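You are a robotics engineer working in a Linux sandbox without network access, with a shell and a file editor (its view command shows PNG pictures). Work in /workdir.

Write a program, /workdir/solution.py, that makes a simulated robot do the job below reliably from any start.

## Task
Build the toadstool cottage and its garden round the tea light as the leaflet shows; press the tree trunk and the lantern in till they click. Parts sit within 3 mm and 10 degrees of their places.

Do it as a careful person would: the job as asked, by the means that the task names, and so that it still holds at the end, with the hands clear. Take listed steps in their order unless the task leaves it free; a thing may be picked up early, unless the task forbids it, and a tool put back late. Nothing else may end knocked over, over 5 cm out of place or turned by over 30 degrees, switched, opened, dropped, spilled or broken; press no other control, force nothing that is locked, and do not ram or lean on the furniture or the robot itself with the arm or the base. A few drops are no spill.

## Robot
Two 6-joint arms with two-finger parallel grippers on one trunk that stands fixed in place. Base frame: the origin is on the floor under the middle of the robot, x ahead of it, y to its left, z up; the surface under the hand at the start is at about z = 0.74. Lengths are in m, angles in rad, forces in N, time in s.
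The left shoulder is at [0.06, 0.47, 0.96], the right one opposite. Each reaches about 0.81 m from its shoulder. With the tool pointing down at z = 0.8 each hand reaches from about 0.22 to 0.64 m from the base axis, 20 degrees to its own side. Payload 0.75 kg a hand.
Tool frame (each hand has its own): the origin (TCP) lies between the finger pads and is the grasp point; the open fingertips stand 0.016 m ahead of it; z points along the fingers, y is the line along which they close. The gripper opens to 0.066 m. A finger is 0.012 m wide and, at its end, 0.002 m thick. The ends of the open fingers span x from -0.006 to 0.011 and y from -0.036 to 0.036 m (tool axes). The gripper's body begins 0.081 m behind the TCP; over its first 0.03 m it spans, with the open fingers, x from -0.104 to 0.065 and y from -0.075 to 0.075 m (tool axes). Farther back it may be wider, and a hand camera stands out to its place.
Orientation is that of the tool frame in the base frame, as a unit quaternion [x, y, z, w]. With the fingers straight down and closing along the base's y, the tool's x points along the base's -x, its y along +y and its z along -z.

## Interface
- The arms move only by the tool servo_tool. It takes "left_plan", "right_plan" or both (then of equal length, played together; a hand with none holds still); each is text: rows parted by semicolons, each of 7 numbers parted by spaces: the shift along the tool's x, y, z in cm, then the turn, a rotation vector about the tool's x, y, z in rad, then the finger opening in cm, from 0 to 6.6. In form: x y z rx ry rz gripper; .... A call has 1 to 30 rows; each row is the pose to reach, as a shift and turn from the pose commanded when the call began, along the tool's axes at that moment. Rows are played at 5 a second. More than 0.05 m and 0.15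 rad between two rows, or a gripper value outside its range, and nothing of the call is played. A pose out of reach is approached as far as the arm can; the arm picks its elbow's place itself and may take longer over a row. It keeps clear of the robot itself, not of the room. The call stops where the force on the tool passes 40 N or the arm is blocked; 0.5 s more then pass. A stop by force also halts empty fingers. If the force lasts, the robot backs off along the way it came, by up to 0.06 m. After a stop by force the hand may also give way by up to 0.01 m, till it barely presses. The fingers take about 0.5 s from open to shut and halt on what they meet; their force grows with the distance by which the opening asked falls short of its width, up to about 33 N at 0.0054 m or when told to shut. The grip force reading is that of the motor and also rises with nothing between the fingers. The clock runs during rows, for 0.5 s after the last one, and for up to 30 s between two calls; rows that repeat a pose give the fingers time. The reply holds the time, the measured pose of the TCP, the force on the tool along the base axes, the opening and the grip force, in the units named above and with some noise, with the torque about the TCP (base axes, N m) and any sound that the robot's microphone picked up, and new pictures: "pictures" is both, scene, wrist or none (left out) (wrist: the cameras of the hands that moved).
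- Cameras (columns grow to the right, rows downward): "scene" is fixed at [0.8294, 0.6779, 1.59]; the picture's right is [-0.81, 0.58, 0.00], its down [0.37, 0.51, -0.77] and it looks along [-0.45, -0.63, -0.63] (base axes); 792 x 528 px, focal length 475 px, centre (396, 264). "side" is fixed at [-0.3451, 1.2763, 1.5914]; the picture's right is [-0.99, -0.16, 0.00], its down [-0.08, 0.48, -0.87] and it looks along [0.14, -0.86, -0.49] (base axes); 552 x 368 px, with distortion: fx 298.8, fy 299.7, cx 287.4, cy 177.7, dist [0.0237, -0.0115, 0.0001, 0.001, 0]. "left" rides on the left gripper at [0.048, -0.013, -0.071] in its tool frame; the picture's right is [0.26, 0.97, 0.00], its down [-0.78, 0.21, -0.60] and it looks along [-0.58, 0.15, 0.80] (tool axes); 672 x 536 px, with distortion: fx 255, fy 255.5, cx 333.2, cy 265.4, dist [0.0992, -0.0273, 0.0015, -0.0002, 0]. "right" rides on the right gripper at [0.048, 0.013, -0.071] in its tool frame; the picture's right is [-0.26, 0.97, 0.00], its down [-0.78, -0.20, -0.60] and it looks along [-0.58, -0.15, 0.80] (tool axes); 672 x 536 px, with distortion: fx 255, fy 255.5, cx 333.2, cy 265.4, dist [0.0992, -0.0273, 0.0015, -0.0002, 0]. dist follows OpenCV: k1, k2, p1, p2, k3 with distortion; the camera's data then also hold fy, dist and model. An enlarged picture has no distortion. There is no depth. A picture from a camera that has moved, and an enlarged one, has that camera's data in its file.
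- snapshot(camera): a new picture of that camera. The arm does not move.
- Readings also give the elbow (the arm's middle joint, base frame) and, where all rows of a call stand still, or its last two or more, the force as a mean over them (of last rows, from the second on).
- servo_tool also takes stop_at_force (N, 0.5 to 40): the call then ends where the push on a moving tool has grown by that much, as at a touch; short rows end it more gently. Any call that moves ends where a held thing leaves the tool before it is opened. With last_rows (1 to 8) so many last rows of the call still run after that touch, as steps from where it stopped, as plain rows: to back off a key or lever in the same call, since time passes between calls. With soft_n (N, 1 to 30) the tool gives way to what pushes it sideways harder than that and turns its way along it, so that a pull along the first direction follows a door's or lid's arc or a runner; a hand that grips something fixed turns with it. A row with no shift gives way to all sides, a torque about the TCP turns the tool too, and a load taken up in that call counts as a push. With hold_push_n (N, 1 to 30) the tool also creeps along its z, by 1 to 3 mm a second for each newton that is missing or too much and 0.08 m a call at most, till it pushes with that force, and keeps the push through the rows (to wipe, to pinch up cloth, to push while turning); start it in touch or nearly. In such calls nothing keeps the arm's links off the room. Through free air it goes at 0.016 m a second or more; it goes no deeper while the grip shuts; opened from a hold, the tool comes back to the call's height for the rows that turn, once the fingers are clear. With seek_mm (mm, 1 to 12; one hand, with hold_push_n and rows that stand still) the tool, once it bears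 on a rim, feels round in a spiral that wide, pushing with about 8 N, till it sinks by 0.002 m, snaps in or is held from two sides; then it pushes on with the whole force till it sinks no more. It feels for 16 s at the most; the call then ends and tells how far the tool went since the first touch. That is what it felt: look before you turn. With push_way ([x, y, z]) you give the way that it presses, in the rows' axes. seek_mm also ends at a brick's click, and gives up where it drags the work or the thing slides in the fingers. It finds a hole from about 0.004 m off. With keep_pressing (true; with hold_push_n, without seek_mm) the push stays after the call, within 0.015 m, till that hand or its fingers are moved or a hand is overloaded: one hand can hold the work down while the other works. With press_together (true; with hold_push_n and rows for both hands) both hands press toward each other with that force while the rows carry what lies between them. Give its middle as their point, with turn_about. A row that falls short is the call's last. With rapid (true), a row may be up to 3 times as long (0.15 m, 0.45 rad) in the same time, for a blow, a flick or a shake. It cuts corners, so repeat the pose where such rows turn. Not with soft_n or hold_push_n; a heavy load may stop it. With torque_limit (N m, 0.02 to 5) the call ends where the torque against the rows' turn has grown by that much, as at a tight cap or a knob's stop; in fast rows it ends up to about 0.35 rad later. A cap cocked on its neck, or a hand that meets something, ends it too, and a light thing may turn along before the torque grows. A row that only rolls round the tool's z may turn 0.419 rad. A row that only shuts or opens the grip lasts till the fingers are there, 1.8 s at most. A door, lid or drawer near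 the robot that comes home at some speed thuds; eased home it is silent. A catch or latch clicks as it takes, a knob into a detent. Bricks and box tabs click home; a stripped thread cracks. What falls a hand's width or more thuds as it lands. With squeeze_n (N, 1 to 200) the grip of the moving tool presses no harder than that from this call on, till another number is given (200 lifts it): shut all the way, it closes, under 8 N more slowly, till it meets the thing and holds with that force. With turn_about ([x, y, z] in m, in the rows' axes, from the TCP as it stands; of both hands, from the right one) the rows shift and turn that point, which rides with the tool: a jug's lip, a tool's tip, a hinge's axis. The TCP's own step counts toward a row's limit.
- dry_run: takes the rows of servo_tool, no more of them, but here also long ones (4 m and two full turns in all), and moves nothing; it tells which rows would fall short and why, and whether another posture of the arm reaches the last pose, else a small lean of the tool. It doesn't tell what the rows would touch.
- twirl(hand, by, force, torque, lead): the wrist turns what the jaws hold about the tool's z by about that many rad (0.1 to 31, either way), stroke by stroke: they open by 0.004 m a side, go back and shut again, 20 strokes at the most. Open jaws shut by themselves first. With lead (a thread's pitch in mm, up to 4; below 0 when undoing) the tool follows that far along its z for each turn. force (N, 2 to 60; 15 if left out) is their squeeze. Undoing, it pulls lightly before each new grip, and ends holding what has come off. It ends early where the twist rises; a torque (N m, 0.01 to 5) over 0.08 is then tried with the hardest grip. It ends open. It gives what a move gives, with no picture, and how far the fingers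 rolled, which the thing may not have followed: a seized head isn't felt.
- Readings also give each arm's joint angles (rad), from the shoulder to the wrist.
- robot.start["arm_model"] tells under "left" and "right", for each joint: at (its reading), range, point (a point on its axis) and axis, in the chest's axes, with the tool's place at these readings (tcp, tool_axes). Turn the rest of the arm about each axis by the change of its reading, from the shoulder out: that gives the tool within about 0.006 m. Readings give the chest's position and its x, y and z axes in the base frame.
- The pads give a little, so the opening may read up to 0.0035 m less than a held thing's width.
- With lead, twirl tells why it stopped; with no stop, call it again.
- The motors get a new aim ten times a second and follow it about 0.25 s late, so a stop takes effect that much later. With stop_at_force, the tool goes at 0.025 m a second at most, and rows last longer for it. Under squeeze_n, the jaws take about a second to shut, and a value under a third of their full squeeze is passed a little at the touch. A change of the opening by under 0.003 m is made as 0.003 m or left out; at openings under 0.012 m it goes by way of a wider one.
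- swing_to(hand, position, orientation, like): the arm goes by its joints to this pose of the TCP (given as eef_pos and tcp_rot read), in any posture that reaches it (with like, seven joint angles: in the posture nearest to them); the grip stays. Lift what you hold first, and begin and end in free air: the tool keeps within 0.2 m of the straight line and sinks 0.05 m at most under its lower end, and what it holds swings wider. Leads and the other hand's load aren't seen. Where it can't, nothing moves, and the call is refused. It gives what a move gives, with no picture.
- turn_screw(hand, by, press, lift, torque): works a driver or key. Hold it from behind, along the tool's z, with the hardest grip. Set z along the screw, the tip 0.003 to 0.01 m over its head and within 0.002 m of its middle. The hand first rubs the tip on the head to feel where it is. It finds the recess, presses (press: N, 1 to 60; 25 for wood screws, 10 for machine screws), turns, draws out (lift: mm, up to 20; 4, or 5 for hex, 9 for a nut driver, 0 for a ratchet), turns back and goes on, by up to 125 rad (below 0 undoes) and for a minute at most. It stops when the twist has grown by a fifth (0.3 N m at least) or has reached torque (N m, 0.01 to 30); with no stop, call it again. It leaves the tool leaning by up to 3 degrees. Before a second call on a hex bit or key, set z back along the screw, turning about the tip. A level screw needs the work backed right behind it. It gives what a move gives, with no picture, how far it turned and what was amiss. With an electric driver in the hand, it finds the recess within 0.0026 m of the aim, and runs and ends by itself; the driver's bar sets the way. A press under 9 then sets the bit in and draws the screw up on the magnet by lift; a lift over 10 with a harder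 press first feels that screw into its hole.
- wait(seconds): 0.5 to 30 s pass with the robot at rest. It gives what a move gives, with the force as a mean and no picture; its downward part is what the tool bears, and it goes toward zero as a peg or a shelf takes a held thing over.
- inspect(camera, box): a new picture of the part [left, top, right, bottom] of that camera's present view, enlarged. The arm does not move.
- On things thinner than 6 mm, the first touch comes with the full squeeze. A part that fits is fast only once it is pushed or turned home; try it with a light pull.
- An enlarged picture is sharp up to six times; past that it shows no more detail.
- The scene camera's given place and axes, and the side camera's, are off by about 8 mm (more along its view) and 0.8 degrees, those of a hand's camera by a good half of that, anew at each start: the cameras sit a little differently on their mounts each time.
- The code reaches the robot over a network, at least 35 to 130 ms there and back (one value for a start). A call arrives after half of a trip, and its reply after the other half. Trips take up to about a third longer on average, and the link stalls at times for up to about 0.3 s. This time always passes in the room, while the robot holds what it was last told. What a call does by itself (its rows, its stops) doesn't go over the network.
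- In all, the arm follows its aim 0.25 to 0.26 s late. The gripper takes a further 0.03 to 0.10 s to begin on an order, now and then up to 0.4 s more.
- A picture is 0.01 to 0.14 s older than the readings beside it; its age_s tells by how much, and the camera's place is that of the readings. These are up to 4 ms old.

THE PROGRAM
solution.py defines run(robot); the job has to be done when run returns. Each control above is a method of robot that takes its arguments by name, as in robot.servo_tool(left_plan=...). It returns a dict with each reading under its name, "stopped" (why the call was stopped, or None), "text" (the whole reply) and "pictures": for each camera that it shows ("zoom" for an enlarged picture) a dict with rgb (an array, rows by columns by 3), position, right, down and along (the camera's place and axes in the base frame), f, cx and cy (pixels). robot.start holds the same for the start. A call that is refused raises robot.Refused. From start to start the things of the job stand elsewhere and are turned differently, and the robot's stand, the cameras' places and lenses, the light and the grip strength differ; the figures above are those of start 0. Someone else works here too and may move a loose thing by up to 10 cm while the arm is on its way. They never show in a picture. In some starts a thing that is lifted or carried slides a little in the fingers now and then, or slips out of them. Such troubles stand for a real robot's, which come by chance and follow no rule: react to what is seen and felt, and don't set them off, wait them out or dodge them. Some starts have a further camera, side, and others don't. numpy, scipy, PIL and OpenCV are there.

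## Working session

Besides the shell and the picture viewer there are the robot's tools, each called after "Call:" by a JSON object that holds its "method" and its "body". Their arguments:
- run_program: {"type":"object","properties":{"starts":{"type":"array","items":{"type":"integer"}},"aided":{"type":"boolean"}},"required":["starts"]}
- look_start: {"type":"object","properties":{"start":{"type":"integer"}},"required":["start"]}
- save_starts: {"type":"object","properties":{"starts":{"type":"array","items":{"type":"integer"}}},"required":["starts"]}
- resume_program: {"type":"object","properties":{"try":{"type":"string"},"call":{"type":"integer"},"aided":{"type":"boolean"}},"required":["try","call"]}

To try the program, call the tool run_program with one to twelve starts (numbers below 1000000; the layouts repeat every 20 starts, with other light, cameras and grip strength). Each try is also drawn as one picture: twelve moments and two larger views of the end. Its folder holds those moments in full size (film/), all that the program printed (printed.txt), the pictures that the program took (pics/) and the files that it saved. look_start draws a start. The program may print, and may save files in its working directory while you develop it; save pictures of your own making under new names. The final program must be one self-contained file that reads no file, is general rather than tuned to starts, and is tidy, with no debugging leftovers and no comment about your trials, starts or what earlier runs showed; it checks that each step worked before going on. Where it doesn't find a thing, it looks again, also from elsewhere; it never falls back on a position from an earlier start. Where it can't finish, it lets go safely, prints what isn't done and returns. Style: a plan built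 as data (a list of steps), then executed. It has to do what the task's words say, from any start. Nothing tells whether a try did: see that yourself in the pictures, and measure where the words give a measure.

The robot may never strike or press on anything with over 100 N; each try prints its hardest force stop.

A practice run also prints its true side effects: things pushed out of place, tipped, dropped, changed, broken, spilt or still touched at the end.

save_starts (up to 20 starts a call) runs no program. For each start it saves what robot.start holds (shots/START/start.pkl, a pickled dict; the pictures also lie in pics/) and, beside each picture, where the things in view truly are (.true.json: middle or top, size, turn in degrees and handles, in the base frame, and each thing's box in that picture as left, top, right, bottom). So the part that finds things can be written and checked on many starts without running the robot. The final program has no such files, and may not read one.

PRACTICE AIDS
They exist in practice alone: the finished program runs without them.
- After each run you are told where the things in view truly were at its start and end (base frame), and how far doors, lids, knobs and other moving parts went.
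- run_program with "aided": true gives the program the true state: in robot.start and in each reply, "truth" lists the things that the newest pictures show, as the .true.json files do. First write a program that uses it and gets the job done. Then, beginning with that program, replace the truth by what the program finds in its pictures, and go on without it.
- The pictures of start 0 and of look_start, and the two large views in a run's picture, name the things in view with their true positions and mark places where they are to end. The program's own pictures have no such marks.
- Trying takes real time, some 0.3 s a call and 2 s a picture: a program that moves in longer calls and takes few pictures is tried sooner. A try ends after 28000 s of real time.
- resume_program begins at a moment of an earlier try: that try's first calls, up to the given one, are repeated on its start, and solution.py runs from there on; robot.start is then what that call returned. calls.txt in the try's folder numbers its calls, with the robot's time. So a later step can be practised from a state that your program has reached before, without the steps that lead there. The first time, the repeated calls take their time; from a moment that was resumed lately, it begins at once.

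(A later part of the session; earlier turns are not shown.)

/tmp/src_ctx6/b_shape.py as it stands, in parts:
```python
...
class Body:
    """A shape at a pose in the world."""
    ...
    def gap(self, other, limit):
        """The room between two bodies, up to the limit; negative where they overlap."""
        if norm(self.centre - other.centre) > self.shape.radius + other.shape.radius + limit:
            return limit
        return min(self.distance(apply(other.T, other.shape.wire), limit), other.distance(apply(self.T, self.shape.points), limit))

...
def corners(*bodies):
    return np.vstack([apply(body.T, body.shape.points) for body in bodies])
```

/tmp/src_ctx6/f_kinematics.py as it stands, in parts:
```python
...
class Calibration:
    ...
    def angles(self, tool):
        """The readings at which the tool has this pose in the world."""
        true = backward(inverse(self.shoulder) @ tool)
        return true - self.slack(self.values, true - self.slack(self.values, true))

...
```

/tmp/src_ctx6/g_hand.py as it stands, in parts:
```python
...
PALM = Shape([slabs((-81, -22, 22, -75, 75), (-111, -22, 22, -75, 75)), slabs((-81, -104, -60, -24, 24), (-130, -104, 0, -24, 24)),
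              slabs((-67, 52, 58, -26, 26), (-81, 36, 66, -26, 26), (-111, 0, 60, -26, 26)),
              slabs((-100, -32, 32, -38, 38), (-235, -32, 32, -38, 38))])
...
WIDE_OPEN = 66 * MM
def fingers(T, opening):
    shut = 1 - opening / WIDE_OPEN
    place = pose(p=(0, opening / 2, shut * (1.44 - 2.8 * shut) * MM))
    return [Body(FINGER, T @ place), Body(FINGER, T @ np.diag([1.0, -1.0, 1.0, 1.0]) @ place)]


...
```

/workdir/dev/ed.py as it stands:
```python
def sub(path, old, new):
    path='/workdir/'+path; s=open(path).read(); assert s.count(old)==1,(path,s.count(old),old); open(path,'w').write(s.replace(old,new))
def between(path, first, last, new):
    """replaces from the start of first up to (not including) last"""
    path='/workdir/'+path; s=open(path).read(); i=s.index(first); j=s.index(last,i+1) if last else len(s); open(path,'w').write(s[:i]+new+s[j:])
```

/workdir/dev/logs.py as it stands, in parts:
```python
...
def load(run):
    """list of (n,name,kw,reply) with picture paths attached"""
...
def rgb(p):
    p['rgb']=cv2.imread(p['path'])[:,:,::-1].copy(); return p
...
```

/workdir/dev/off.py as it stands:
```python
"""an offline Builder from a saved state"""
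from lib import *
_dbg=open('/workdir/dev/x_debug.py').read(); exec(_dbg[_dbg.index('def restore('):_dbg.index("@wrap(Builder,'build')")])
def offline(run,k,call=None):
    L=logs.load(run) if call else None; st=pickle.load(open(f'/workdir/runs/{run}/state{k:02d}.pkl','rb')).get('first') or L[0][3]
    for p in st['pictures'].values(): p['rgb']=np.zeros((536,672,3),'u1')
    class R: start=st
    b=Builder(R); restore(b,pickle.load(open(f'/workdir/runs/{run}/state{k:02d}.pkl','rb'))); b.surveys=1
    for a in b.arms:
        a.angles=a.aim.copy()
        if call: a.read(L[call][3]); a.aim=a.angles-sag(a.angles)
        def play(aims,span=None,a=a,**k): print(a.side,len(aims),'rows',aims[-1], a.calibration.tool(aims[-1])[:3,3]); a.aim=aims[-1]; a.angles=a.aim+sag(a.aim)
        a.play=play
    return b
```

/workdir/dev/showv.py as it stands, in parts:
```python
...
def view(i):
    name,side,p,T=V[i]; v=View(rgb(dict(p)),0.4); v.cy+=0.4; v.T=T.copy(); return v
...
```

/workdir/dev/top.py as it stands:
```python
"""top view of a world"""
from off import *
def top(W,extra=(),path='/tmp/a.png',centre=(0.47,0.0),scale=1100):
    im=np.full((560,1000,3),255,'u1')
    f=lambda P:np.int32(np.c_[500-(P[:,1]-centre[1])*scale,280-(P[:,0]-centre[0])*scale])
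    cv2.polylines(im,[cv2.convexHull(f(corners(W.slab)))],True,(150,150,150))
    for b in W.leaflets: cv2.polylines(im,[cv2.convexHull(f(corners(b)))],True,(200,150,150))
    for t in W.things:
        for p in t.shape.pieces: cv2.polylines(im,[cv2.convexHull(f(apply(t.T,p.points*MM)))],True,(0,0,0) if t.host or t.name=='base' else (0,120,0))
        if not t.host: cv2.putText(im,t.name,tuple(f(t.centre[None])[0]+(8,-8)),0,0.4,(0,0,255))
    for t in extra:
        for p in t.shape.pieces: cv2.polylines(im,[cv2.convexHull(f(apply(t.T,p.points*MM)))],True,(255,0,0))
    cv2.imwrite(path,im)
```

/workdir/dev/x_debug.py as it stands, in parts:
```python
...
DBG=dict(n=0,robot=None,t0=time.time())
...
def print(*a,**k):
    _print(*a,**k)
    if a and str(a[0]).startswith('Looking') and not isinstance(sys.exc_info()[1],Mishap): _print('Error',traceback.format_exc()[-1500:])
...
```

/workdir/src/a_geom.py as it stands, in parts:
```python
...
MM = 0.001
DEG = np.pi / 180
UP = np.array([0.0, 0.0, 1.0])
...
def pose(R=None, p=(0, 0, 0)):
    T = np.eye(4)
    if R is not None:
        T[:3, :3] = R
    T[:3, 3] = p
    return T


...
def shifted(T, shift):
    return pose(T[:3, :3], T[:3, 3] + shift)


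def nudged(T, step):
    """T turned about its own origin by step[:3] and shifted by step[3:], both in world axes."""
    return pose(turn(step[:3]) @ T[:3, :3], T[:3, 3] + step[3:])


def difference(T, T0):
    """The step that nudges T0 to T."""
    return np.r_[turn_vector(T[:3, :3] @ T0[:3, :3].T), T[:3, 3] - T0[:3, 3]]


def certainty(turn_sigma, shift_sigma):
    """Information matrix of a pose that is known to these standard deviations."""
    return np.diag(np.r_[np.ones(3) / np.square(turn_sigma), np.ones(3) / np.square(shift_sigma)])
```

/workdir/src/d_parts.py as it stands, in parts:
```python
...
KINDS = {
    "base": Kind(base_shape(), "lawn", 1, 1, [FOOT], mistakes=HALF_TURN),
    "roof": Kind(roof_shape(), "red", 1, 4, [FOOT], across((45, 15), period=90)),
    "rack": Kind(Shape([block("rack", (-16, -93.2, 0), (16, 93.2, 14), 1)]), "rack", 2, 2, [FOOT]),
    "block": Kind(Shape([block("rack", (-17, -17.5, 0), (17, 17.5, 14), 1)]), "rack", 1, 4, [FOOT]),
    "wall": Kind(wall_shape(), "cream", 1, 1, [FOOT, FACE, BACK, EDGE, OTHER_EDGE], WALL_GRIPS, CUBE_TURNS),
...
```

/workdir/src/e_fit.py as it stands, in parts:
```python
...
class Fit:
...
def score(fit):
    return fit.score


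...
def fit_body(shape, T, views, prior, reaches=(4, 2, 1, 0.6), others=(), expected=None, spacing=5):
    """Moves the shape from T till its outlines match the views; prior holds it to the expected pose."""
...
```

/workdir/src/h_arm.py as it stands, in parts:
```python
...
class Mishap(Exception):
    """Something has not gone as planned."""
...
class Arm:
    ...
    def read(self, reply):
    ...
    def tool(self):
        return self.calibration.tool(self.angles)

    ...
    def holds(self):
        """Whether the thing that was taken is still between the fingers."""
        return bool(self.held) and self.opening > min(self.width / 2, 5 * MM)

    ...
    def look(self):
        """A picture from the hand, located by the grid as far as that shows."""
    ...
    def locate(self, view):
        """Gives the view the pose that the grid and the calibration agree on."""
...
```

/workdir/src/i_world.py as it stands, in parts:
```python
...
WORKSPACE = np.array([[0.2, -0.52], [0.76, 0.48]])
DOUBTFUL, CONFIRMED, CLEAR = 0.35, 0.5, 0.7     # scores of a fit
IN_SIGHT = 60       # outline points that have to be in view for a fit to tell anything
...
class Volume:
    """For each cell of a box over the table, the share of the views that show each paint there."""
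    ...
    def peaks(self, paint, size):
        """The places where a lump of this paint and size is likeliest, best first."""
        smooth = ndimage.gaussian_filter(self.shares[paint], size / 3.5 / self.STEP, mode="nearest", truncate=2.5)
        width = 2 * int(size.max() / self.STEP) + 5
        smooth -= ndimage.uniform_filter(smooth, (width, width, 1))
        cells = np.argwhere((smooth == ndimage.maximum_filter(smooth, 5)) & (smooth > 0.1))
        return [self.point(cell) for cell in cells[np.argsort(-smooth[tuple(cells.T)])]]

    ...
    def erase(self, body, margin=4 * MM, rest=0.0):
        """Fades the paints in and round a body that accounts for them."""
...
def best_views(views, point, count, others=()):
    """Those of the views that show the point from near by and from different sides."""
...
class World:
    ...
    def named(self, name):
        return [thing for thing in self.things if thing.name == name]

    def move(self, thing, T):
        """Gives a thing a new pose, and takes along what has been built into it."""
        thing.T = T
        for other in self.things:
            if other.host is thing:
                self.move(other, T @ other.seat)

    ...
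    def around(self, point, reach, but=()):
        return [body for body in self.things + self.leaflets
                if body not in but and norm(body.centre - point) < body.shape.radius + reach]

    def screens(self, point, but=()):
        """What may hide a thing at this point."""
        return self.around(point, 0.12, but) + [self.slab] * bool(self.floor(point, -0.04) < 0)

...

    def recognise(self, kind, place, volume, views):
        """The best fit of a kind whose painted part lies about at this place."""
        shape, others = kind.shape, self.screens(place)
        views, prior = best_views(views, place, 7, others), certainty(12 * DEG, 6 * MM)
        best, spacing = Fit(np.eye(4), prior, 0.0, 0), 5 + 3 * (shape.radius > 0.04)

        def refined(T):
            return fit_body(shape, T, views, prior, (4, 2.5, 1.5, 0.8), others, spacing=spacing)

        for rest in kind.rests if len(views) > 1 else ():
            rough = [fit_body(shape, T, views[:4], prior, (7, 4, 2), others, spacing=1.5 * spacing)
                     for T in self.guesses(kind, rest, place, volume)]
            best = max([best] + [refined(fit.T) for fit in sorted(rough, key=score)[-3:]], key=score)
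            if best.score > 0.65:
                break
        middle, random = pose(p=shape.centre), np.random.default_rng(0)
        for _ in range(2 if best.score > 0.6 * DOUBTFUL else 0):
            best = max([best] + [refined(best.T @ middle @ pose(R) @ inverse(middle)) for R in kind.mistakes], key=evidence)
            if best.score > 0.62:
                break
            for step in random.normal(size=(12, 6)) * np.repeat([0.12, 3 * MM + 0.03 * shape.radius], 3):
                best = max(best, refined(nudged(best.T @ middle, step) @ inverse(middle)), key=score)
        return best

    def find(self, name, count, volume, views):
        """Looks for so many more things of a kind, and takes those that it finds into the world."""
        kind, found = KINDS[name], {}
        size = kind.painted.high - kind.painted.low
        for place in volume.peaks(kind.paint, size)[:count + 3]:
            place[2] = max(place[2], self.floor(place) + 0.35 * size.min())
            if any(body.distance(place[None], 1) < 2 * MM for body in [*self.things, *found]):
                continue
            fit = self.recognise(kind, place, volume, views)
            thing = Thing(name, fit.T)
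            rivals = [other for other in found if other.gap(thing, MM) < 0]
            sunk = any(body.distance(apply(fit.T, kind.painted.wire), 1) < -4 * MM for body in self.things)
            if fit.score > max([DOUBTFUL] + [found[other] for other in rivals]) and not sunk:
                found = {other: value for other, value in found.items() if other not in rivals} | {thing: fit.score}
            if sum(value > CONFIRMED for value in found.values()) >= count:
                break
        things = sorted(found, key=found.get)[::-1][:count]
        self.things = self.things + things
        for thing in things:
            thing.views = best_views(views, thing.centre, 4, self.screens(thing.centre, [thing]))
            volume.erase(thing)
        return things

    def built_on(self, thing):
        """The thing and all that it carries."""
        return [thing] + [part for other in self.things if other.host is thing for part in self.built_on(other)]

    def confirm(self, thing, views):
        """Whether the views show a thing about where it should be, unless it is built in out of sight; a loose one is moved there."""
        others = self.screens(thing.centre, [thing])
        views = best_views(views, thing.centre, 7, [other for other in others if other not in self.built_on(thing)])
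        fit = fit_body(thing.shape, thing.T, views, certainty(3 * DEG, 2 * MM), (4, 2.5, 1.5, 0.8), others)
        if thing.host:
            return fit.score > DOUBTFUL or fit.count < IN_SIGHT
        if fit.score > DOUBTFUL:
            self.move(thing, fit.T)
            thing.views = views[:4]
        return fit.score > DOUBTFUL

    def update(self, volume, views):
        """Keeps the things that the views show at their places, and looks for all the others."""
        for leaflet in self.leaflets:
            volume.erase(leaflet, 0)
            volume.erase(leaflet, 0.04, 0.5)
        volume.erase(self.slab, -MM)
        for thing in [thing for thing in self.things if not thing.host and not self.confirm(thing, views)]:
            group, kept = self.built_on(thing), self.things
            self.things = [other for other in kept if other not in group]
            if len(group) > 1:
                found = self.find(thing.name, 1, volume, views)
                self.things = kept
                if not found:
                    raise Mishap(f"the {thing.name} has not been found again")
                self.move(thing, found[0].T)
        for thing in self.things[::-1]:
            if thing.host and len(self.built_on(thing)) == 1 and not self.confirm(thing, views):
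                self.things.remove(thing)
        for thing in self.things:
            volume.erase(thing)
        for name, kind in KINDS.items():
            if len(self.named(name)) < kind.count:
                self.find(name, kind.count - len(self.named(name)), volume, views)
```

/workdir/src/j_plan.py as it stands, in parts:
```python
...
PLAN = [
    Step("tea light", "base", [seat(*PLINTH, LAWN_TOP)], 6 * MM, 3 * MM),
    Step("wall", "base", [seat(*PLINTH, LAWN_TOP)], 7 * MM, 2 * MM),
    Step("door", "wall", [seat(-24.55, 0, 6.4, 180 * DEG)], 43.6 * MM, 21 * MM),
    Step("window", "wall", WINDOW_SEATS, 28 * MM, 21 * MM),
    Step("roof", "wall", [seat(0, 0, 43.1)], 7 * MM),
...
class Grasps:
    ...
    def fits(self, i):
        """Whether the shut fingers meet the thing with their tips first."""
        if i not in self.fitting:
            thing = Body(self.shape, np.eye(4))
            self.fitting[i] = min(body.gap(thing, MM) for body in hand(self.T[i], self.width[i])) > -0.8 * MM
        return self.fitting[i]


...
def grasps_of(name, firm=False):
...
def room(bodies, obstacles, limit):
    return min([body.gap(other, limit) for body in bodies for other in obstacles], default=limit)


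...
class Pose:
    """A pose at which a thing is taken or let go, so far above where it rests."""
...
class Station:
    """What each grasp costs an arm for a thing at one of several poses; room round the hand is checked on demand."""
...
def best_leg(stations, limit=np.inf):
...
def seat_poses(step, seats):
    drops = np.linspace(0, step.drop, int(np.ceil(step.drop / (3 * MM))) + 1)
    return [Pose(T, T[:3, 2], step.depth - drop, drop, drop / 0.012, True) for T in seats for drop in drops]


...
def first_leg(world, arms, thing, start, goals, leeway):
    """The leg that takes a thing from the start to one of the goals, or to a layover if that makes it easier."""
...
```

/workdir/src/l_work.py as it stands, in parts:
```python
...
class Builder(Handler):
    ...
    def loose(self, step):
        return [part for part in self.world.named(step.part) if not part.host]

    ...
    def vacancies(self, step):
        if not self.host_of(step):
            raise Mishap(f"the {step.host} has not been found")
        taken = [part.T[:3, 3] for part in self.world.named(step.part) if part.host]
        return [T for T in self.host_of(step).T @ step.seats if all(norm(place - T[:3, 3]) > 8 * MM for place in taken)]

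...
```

```bash
cd /workdir; f(){ grep -E "PICK|PLACE|=====|Looking|Once|SURPRISE|height|FAILED|held|small tier s=|fence s=|spot s=" runs/025_start$1/printed.txt | awk "/===== $2/{f=1} f" | head -$3 | cut -c1-150; }; f 25 13 32; echo; f 30 13 12; echo; f 29 9 10; echo; f 29 15 9;  echo; f 39 15 12
```

```text
[658] ===== 13 small tier real 1955 clock 1378.4
[658] PICK small tier left [505.3  265.12  12.05] tilt 37 w 26.5 open 37.5 q [-0.65  0.96  1.15  0.49  1.41 -2.24]
[662]   m202 small tier s=0.91 n=409 d(  0.0   0.1   0.0)mm (  0.5  -1.0   0.8)deg doubt 0.15
[666]   m203 small tier s=0.91 n=668 d(  0.0   0.1   0.2)mm ( -0.3   0.6  -0.2)deg doubt 0.09
[670]   m204 small tier s=0.81 n=311 d( -0.1  -0.4   0.2)mm ( -1.1   0.1   0.2)deg doubt 0.23
[671]   held  pad in thing [-0.59 -0.19  5.22]
[673]   m205 small tier s=0.91 n=276 d( -0.2   0.3   0.4)mm (  1.7   0.6  -0.1)deg doubt 0.26
[673] PLACE small tier [550.56 -43.93  70.88] tilt 38 drop 3 open 32.0 q [-0.81  1.05  0.71  0.01  0.73 -0.17]
[679]   m207 small tier s=0.86 n=411 d(  0.1  -0.3  -0.5)mm ( -0.8   0.9  -1.6)deg doubt 0.11
[679]     height 16.5 aside 1.18 turn 2.2
[690]   m209 small tier s=0.78 n=406 d( -0.3  -0.1  -0.1)mm ( -0.6   1.4  -1.3)deg doubt 0.12
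[690]     height 15.5 aside 0.23 turn 2.2
[697]   m211 small tier s=0.82 n=449 d(  0.6   0.2  -0.1)mm (  1.3  -2.3   1.4)deg doubt 0.11
[697]     height 16.3 aside 0.27 turn 3.0
[704]   m213 small tier s=0.84 n=392 d( -0.6  -0.2   0.3)mm ( -1.6   1.6  -1.1)deg doubt 0.13
[704]     height 16.8 aside 0.09 turn 2.6
[709]   m215 small tier s=0.59 n=444 d(  2.0   3.2  -1.0)mm (  1.1  -1.5  -0.3)deg doubt 0.11
[709]     height 16.3 aside 3.57 turn 2.0
Once more, as the small tier has shifted in the fingers.
[710] PLACE small tier [550.56 -43.93  70.88] tilt 37 drop 3 open 36.3 q [-0.83  1.06  0.67  0.08  0.77 -0.26]
[716]   m217 small tier s=0.79 n=452 d( -1.1  -2.9   0.8)mm (  1.8   0.2   4.2)deg doubt 0.12
[716]     height 15.9 aside 2.59 turn 4.9
Once more, as the small tier has shifted in the fingers.
Looking anew, as the small tier can't be put there as it is held.
[717] PLACE small tier [383.75  65.85   0.  ] tilt 39 drop 0 open 36.3 q [-1.14  0.96  1.17  0.61  1.27 -2.12]
[720]   m218 small tier s=0.86 n=276 d( -0.3  -0.5   0.6)mm (  0.1  -1.6  -1.1)deg doubt 0.26
[749] ===== 13 small tier real 2216 clock 1611.7
[749] PICK small tier right [384.    64.54  12.09] tilt 23 w 26.5 open 37.5 q [ 0.99  0.93  1.12  0.18  0.74 -0.55]
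[751]   m219 small tier s=0.90 n=379 d( -0.2   0.1   0.5)mm ( -0.3   0.6  -0.2)deg doubt 0.19
[755]   m220 small tier s=0.90 n=627 d(  0.2  -0.1  -0.3)mm ( -0.1   0.0  -0.1)deg doubt 0.09
[757]   m221 small tier s=0.85 n=310 d( -0.1  -0.4   0.5)mm ( -0.1  -0.2  -0.0)deg doubt 0.19
[764]   m222 small tier s=0.89 n=309 d(  0.0   0.1  -0.1)mm ( -0.2   0.0  -0.0)deg doubt 0.18

[651] ===== 13 small tier real 1986 clock 1361.5
[651] PICK small tier left [495.32 255.12  11.99] tilt 38 w 26.5 open 37.5 q [-0.24  0.95  1.17 -0.54  1.38  2.25]
[654]   m201 small tier s=0.86 n=362 d( -0.1   0.0  -0.1)mm ( -0.1   0.7   0.2)deg doubt 0.21
[657]   m202 small tier s=0.87 n=623 d( -0.1  -0.1   0.4)mm (  0.3  -0.5   0.1)deg doubt 0.10
[663]   m203 small tier s=0.90 n=307 d(  0.2   0.6   0.4)mm ( -0.0   0.0  -0.2)deg doubt 0.21
[664]   held  pad in thing [ 0.35 -0.14  5.43]
[666]   m204 small tier s=0.89 n=262 d( -0.2  -0.6   0.7)mm (  0.5   0.1  -0.8)deg doubt 0.27
Looking anew, as the small tier can't be put there as it is held.
[666] PLACE small tier [359.71  -6.     0.  ] tilt 38 drop 0 open 36.0 q [-0.79  0.9   1.3  -0.8   0.92  1.8 ]
[668]   m205 small tier s=0.85 n=263 d(  0.0  -0.0  -0.0)mm ( -0.2   0.0  -0.0)deg doubt 0.27
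[697] ===== 13 small tier real 2132 clock 1506.8
[697] PICK small tier right [360.89  -7.71  12.14] tilt 22 w 26.5 open 37.5 q [ 0.93  0.78  1.41  0.3   0.67 -0.88]

[434] ===== 9 spot real 1331 clock 912.7
[434] PICK spot left [409.83  -6.71   5.91] tilt 28 w 16.6 open 27.6 q [-0.79  1.1   0.8  -0.47  1.26  2.43]
[437]   m142 spot s=0.94 n=215 d( -0.1   0.0   0.0)mm ( -0.7  -0.5  -1.2)deg doubt 0.62
[441]   m143 spot s=0.92 n=431 d(  0.1   0.0   0.1)mm (  0.1  -0.5   0.2)deg doubt 0.52
[443]   m144 spot s=0.84 n=246 d(  0.0   0.1  -0.1)mm ( -0.0   0.2  -0.0)deg doubt 0.38
[444]   held  pad in thing [-0.41 -1.3  17.83]
[446]   m145 spot s=0.88 n=232 d( -0.3   3.6   1.9)mm (  3.2  -0.0   6.0)deg doubt 0.62
Looking anew, as the spot can't be put there as it is held.
[446] PLACE spot [403.6    1.63   1.09] tilt 24 drop 0 open 27.9 q [-0.94  0.84  1.31 -0.01  0.55  0.29]
[448]   m146 spot s=0.88 n=242 d(  0.2  -0.2  -0.6)mm ( -0.1  -0.2  -0.2)deg doubt 0.76

[833] ===== 15 fence real 2490 clock 1747.0
[833] PICK fence right [ 640.14 -164.79   22.33] tilt 47 w 39.9 open 50.9 q [ 0.64  0.92  1.26 -1.13  0.49 -1.65]
[837]   m265 fence s=0.76 n=392 d(  0.6  -0.9  -0.7)mm ( -1.0   0.4  -0.4)deg doubt 0.28
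[840]   m266 fence s=0.85 n=641 d( -1.2   0.5   0.3)mm (  0.6   1.3   0.7)deg doubt 0.09
[844]   m267 fence s=0.94 n=341 d(  0.1   0.1   0.1)mm (  0.2  -0.2   0.0)deg doubt 0.18
[845]   held  pad in thing [-1.63  0.26 28.31]
[847]   m268 fence s=0.90 n=351 d( -0.2   0.3   0.6)mm (  0.2  -1.3  -0.1)deg doubt 0.20
Looking anew, as the fence can't be put there as it is held.
[847] PLACE fence [ 419.23 -134.91    1.01] tilt 0 drop 8 open 51.5 q [ 0.77  0.66  1.51 -0.04  0.96  0.23]

[1054] ===== 15 fence real 3222 clock 2330.5
[1054] PICK fence right [ 600.1  -104.95   22.09] tilt 47 w 39.9 open 50.9 q [ 0.79  0.88  1.33 -1.18  0.54 -1.5 ]
[1059]   m299 fence s=0.75 n=486 d(  0.6  -0.5  -0.2)mm ( -0.9  -0.5  -0.6)deg doubt 0.22
[1062]   m300 fence s=0.83 n=735 d( -0.9   0.3  -0.0)mm (  0.6   1.6   0.4)deg doubt 0.09
[1066]   m301 fence s=0.92 n=337 d( -0.1   0.2   0.2)mm (  0.2  -0.2   0.0)deg doubt 0.18
[1067]   held  pad in thing [-2.   -0.75 28.6 ]
[1069]   m302 fence s=0.89 n=344 d( -0.0  -1.1   0.2)mm ( -0.1  -1.9  -0.1)deg doubt 0.20
Looking anew, as the fence can't be put there as it is held.
[1069] PLACE fence [375.24 -40.32   0.77] tilt 0 drop 8 open 51.7 q [ 0.96  0.73  1.37 -0.05  1.   -0.1 ]
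[1071]   m303 fence s=0.92 n=345 d(  0.1  -0.0  -0.1)mm ( -0.1  -0.0  -0.0)deg doubt 0.20
[1099] ===== 15 fence real 3343 clock 2469.2
[1099] PICK fence right [367.56 -56.5    3.76] tilt 8 w 39.9 open 50.9 q [ 0.99  0.82  1.29 -0.13  1.1  -0.03]
```

```bash
cd /workdir; cat > /tmp/g.py <<'E'
import sys; sys.path.insert(0,'/workdir/dev')
from top import *
def tilt(h): return '%.0f%s'%(np.degrees(np.arccos(-h.tool[2,2])),'' if h.tool[2,0]<=0.02 else 'u')
for run,k,si in (('025_start35',16,11),('025_start29',15,10),('025_start39',15,10),('025_start30',13,9)):
    b=offline(run,k); W=b.world
    if k==16: top(W)
    step=PLAN[si]; poses=seat_poses(step,b.vacancies(step)); part=b.loose(step)[0]; print(run,part.centre*1e3,part.T[:3,2])
    for lee in (0,0.5,0.9):
        print(lee,[(a.side,[round(float(best_leg([Station(W,a,part,grasps_of(step.part),p,lee)]).cost),1) for p in ([Pose(part.T,UP)],poses)]) for a in b.arms],end=' ')
        l=first_leg(W,b.arms,part,Pose(part.T,UP),poses,lee)
        print('%.1f'%l.cost,*((l.arm.side,tilt(l.holds[0]),tilt(l.holds[1]),l.holds[1].pose.final,l.holds[1].opening,l.arm.calibration.angles(l.holds[1].tool)) if l.holds else ()))
E
dev/py /tmp/g.py
```

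```text
025_start35 [ 610.32 -181.21    7.01] [0.23 0.97 0.02]
0 [('left', [inf, 0.3]), ('right', [inf, 0.0])] inf
0.5 [('left', [inf, 0.3]), ('right', [inf, 0.0])] inf
0.9 [('left', [inf, 0.3]), ('right', [inf, 0.0])] inf
025_start29 [ 640.14 -164.79   22.33] [-0.04 -0.01  1.  ]
0 [('left', [inf, 0.6]), ('right', [0.8, inf])] 9.6 right 47u 45 False 0.0509 [ 1.2   0.94  1.28 -1.05  0.87  1.83]
0.5 [('left', [inf, 0.6]), ('right', [0.8, inf])] 9.6 right 47u 45 False 0.0509 [ 1.2   0.94  1.28 -1.05  0.87  1.83]
0.9 [('left', [inf, 0.6]), ('right', [0.8, inf])] 9.6 right 47u 45 False 0.0509 [ 1.2   0.94  1.28 -1.05  0.87  1.83]
025_start39 [ 600.1  -104.95   22.09] [-0.03 -0.01  1.  ]
0 [('left', [inf, 0.5]), ('right', [0.5, inf])] 10.3 right 47u 45 False 0.0509 [ 1.27  1.07  1.01 -0.96  0.59  1.37]
0.5 [('left', [inf, 0.5]), ('right', [0.5, inf])] 10.2 right 47u 45 False 0.0509 [ 1.27  1.07  1.01 -0.96  0.59  1.37]
0.9 [('left', [inf, 0.5]), ('right', [0.5, inf])] 10.2 right 47u 45 False 0.0509 [ 1.27  1.07  1.01 -0.96  0.59  1.37]
025_start30 [495.32 255.12  11.99] [-0.  0.  1.]
0 [('left', [0.0, 1.7]), ('right', [inf, 0.1])] 2.3 left 38 37 True 0.033 [-0.83  1.07  0.66 -0.01  0.75  0.06]
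0.5 [('left', [0.0, 1.7]), ('right', [inf, 0.1])] 2.3 left 38 37 True 0.033 [-0.83  1.07  0.66 -0.01  0.75  0.06]
0.9 [('left', [0.0, 1.7]), ('right', [inf, 0.1])] 2.3 left 38 37 True 0.033 [-0.83  1.07  0.66 -0.01  0.75  0.06]
```

View /tmp/a.png

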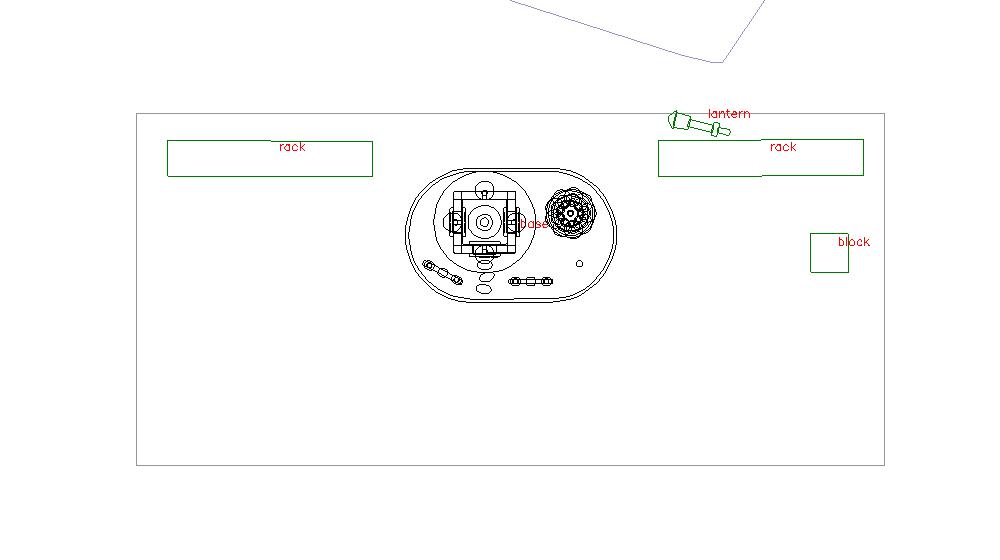

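```bash
cd /workdir; cat > /tmp/g.py <<'E'
import sys; sys.path.insert(0,'/workdir/dev')
from top import *
b=offline('025_start35',16); W=b.world; part=W.named('lantern')[0]; a=b.arms[1]; G=grasps_of('lantern')
print([ (t.name,t.T[:3,2],corners(t)[:,2].max()) for t in W.named('rack')], part.gap(W.named('rack')[1],0.05),part.gap(W.named('rack')[0],0.05))
st=Station(W,a,part,G,[Pose(part.T,UP)],0.9)
S,I=np.nonzero(np.isfinite(st.costs)); print(len(S)); out=[]
for s,i in zip(S,I):
    if not G.fits(i): continue
    tool=st.tools[s,i]; w=G.width[i]; obs=W.around(tool[:3,3],0.16,[part]); op=min(max(w+6.5e-3,13e-3),WIDE_OPEN)
    r=min(room(fingers(shifted(tool,UP*z),op),obs,0.006) for z in (0,0.007)); r2=min(room(fingers(shifted(tool,UP*z),op),[Body(part.shape,st.poses[s].T)],0.006) for z in (0,0.007,0.014))
    out.append((r*1e3,r2*1e3,room([Body(PALM,tool)],obs,0.03)*1e3,st.costs[s,i],w*1e3,np.degrees(np.arccos(-tool[2,2])),tool[2,1]))
print(np.array(sorted(out)[::-1][:12]))
E
dev/py /tmp/g.py; grep -E "PICK|PLACE|held|m2.. lantern" runs/025_start35/printed.txt | tail -22 | head -8 | cut -c1-160
```

```text
[('rack', array([-0.02, -0.  ,  1.  ]), np.float64(0.014378098939475812)), ('rack', array([-0.08, -0.01,  1.  ]), np.float64(0.014818250294105304))] 0.0038100340488957177 0.05
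493
[[-0.26  2.77 20.28  1.06 17.   39.15  0.11]
 [-0.59  1.46 30.    0.62 13.5  24.02 -0.07]
 [-0.64  2.96 30.    0.78 17.   24.02 -0.07]
 [-0.65  1.83 19.9   0.93 13.5  39.15  0.11]
 [-0.88  1.54 30.    1.19 13.5  16.66  0.07]
 [-1.12  2.39  9.56  1.06 17.   46.55  0.11]
 [-1.33  2.9  30.    0.74 17.   24.02  0.07]
 [-1.34  2.17 30.    1.05 12.1  13.87  0.24]
 [-1.36  1.46 30.    0.61 13.5  24.02  0.07]
 [-1.38  2.16 30.    0.85 12.1  16.31  0.24]
 [-1.38  2.16 30.    0.78 12.1  16.31 -0.24]
 [-1.38  2.77  2.56  1.02 12.1  38.89  0.07]]
[871] PICK lantern right [ 611.16 -181.4     6.06] tilt 41 w 17.0 open 23.5 q [ 0.32  1.19  0.7   0.76  1.04 -1.33]
[873]   m260 lantern s=0.64 n=458 d(  0.6   0.5   0.2)mm (  0.5  -0.2   1.4)deg doubt 0.94
[876]   m261 lantern s=0.69 n=770 d( -0.6  -0.1   0.6)mm ( -0.6   0.1  -0.5)deg doubt 0.47
[881]   m262 lantern s=0.71 n=435 d( -0.0  -0.0  -0.1)mm ( -0.2   0.0   0.1)deg doubt 0.39
[882]   held  pad in thing [ 0.08 -1.46 52.64]
[884]   m263 lantern s=0.83 n=411 d( -0.8   0.7  -0.6)mm (  0.6  -0.0  -2.8)deg doubt 0.55
[884] PLACE lantern [ 365.27 -174.72    5.33] tilt 41 drop 0 open 27.5 q [ 0.57  0.71  1.73  0.94  0.94 -2.28]
[886]   m264 lantern s=0.80 n=404 d(  0.2  -0.2   0.1)mm ( -0.2  -0.1  -0.0)deg doubt 0.61
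```

```bash
cd /workdir; grep -n "score" src/*.py | grep -v "^src/i_world" ; cat src/a_geom.py | sed -n 1,94p
```

```text
src/e_fit.py:117:    score: float            # the share of the outline that the pictures confirm
src/e_fit.py:121:def score(fit):
src/e_fit.py:122:    return fit.score
src/e_fit.py:126:    return (fit.score - 0.3) * fit.count
src/k_crew.py:153:            if k < 6 or best.score < CLEAR:
src/k_crew.py:157:        if fit_body(thing.shape, best.T, views, certainty(0.3 * DEG, 0.2 * MM), (0.6,), others).score < DOUBTFUL:
from contextlib import suppress
from dataclasses import dataclass, replace
from functools import cache, cached_property
from itertools import product

import cv2
import numpy as np
from scipy import ndimage
from scipy.spatial import ConvexHull
from scipy.spatial.transform import Rotation

MM = 0.001
DEG = np.pi / 180
UP = np.array([0.0, 0.0, 1.0])


# ---------------------------------------------------------------- rigid motions

def norm(v):
    return np.linalg.norm(v, axis=-1)


def unit(v):
    v = np.asarray(v, float)
    return v / np.maximum(norm(v), 1e-12)[..., None]


def turn(vector):
    return cv2.Rodrigues(np.asarray(vector, float))[0]


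def turn_vector(R):
    return Rotation.from_matrix(R).as_rotvec()


def angle_between(a, b):
    return np.arccos(np.clip(np.sum(unit(a) * unit(b), axis=-1), -1, 1))


def rot_x(a):
    return turn([a, 0, 0])


def rot_y(a):
    return turn([0, a, 0])


def rot_z(a):
    return turn([0, 0, a])


def shortest_turn(a, b):
    """The least rotation that takes direction a to direction b."""
    axis = np.cross(a, b)
    if norm(axis) < 1e-9:
        axis = np.cross(a, [0.6, 0.48, 0.64])
    return turn(unit(axis) * angle_between(a, b))


def pose(R=None, p=(0, 0, 0)):
    T = np.eye(4)
    if R is not None:
        T[:3, :3] = R
    T[:3, 3] = p
    return T


def inverse(T):
    return pose(T[:3, :3].T, -T[:3, :3].T @ T[:3, 3])


def apply(T, points):
    return np.asarray(points) @ T[:3, :3].T + T[:3, 3]


def shifted(T, shift):
    return pose(T[:3, :3], T[:3, 3] + shift)


def nudged(T, step):
    """T turned about its own origin by step[:3] and shifted by step[3:], both in world axes."""
    return pose(turn(step[:3]) @ T[:3, :3], T[:3, 3] + step[3:])


def difference(T, T0):
    """The step that nudges T0 to T."""
    return np.r_[turn_vector(T[:3, :3] @ T0[:3, :3].T), T[:3, 3] - T0[:3, 3]]


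def certainty(turn_sigma, shift_sigma):
    """Information matrix of a pose that is known to these standard deviations."""
    return np.diag(np.r_[np.ones(3) / np.square(turn_sigma), np.ones(3) / np.square(shift_sigma)])
```

```bash
cd /workdir; cat > /tmp/e.py <<'E'
import sys; sys.path.insert(0,'/workdir/dev')
from ed import *
sub('src/e_fit.py','''def score(fit):
    return fit.score
''','''def trust(fit):
    """The score, less where little of the outline is in view."""
    return fit.score * min(fit.count / 40, 1)
''')
p='/workdir/src/i_world.py'; s=open(p).read()
i=s.index('    def recognise'); j=s.index('    def built_on')
t=s[i:j].replace('key=score','key=trust').replace('best.score','trust(best)').replace('fit.score','trust(fit)')
open(p,'w').write(s[:i]+t+s[j:])
sub('src/i_world.py','''    def find(self, name, count, volume, views):
        """Looks for so many more things of a kind, and takes those that it finds into the world."""
        kind, found = KINDS[name], {}
''','''    def find(self, name, count, volume, views, doubtful=()):
        """Looks for so many more things of a kind, and takes the likeliest into the world; doubtful ones compete by their trust."""
        kind, found = KINDS[name], dict(doubtful)
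''')
sub('src/i_world.py','for body in [*self.things, *found]):','for body in [*self.things, *found] if body not in doubtful):')
sub('src/i_world.py','''            volume.erase(thing)
        return things
''','''            volume.erase(thing)
''')
between('src/i_world.py','    def confirm(self',None,'''    def confirm(self, thing, views):
        """The trust that a thing is about where it should be, which a built one keeps unless it is seen to be gone."""
        others = self.screens(thing.centre, [thing])
        views = best_views(views, thing.centre, 7, [other for other in others if other not in self.built_on(thing)])
        fit = fit_body(thing.shape, thing.T, views, certainty(3 * DEG, 2 * MM), (4, 2.5, 1.5, 0.8), others)
        if thing.host:
            return fit.score + 0.2 + (fit.count < IN_SIGHT)
        if trust(fit) > DOUBTFUL:
            self.move(thing, fit.T)
            thing.views = views[:4]
        return trust(fit)

    def trace(self, thing, volume, views):
        """Finds a thing that may have been pushed and turned with all that it carries."""
        painted, starts = thing.kind.painted, []
        for place in [thing.centre, *volume.peaks(thing.kind.paint, painted.high - painted.low)[:2]]:
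            starts += [nudged(thing.T, np.r_[0, 0, yaw * DEG, (place - thing.centre)[:2], 0]) for yaw in range(-45, 46, 15)]
        best = Fit(thing.T, None, 0.0, 0)
        for T in starts:
            near = best_views(views, T[:3, 3], 6)
            for reaches in ((16, 12, 8, 6), (5, 3), (2, 1.5, 0.8)):
                self.move(thing, T)
                fit = fit_body(thing.shape, T, near, certainty((DEG, DEG, 15 * DEG), (0.02, 0.02, MM)), reaches, self.screens(thing.centre), spacing=8)
                T = fit.T
            best = max(best, fit, key=trust)
            if DBG: print('   ',difference(T,starts[3])[[2,3,4]]*(57.3,1e3,1e3),round(fit.score,2),fit.count)
        self.move(thing, best.T if trust(best) > DOUBTFUL else starts[3])
        if trust(best) <= DOUBTFUL:
            raise Mishap(f"the {thing.name} has not been found again")

    def update(self, volume, views):
        """Keeps the things that the views show at their places, and looks for all the others."""
        for leaflet in self.leaflets:
            volume.erase(leaflet, 0)
            volume.erase(leaflet, 0.04, 0.5)
        volume.erase(self.slab, -MM)
        for thing in self.things:
            if not thing.host and len(self.built_on(thing)) > 1 and self.confirm(thing, views) < CONFIRMED:
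                self.trace(thing, volume, views)
        trusts = {thing: self.confirm(thing, views) for thing in self.things if len(self.built_on(thing)) == 1}
        self.things = [thing for thing in self.things if trusts.get(thing, 1) > CONFIRMED]
        for thing in self.things:
            volume.erase(thing)
        for name, kind in KINDS.items():
            doubtful = {thing: value for thing, value in trusts.items() if thing.name == name and DOUBTFUL < value <= CONFIRMED}
            if len(self.named(name)) < kind.count:
                self.find(name, kind.count - len(self.named(name)), volume, views, doubtful)
''')
E
dev/py /tmp/e.py; cat > dev/sv.py <<'E'
"""replays a later survey of a run"""
from off import *
def later_survey(run,k,last):
    """state k, and the survey whose last call is `last`"""
    b=offline(run,k); L=logs.load(run); views=[]; n=last; recs=[]
    while n>0 and L[n][1]!='inspect' and len(recs)<24:
        if L[n][3]['pictures']: recs.append(L[n])
        n-=1
    for rec in recs[::-1]:
        for a in b.arms:
            if a.side in rec[3]['pictures']:
                logs.rgb(rec[3]['pictures'][a.side]); a.read(rec[3]); views.append((a,a.look()))
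    return b,[a.locate(v) for a,v in views]
E
grep -n "Looking" runs/025_start27/printed.txt | tail -3; grep -c . runs/025_start27/calls.txt; cat > /tmp/g.py <<'E'
import sys; sys.path.insert(0,'/workdir/dev')
import lib; lib.DBG=1
from sv import *
for last in (971,):
    b,views=later_survey('025_start27',16,last); W=b.world; print(len(views)); vol=Volume(views,WORKSPACE)
    T0=W.named('base')[0].T; t=time.time(); print(W.confirm(W.named('base')[0],views)); W.update(vol,views); print(time.time()-t,difference(W.named('base')[0].T,T0)*np.repeat([57.3,1e3],3),[(t.name,(t.centre*1e3).round(),t.T[:3,2]) for t in W.things if not t.host],len(W.things))
    print([(t.name,round(W.confirm(t,views),2)) for t in W.things])
E
dev/py /tmp/g.py
```

```text
555:Looking anew, as the base has not been found again.
556:Looking anew, as the base has not been found again.
557:Looking anew, as the base has not been found again.
971
24
0.06256088972134097
    [-37.97   5.05  17.19] 0.08 254
    [-19.65  -4.73  19.44] 0.18 194
    [-12.09  -9.61  22.4 ] 0.6 249
    [-10.01  -6.61  16.03] 0.2 226
    [ 3.62 -0.59 14.83] 0.11 262
    [31.54  0.74  1.84] 0.08 225
    [44.01 -0.52  1.01] 0.07 221
    [-33.85 -21.72  27.44] 0.24 167
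    [-12.17  -9.69  22.31] 0.67 182
    [-12.08  -9.59  22.33] 0.66 192
    [-11.96  -9.42  22.4 ] 0.66 193
    [-11.76  -9.41  22.23] 0.65 189
    [ 18.3  -27.31  21.27] 0.16 196
    [ 32.43 -14.65  25.83] 0.07 193
    [ -39.41  159.16 -217.79] 0.14 160
    [ -41.53  147.23 -225.96] 0.07 302
    [ -23.38  147.3  -225.36] 0.1 207
    [  -5.44  144.84 -218.62] 0.11 206
    [  14.32  141.39 -221.18] 0.08 184
    [  26.59  145.34 -224.82] 0.12 139
    [  55.49  146.99 -215.74] 0.07 157
5.552445411682129 [ -0.15  -0.49 -12.17  -9.69  22.31   1.03] [('base', array([471.,  72.,  14.]), array([-0.01,  0.01,  1.  ])), ('rack', array([550., 267.,   7.]), array([-0.02, -0.  ,  1.  ])), ('rack', array([ 550., -177.,    7.]), array([-0.07, -0.  ,  1.  ])), ('block', array([ 465., -241.,    8.]), array([-0.01, -0.09,  1.  ])), ('lantern', array([432.,  18.,  39.]), array([ 0., -0.,  1.]))] 21
[('base', np.float64(0.67)), ('rack', np.float64(0.79)), ('rack', np.float64(0.88)), ('block', np.float64(0.63)), ('tea light', 1.2), ('wall', np.float64(0.88)), ('door', 1.2), ('window', 1.2), ('window', 1.2), ('roof', np.float64(1.08)), ('spot', np.float64(0.79)), ('spot', np.float64(1.98)), ('spot', np.float64(0.94)), ('spot', np.float64(0.92)), ('trunk', np.float64(1.57)), ('large tier', 1.2), ('medium tier', 1.2), ('small tier', np.float64(0.95)), ('fence', np.float64(0.66)), ('fence', np.float64(0.8)), ('lantern', np.float64(0.72))]
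```

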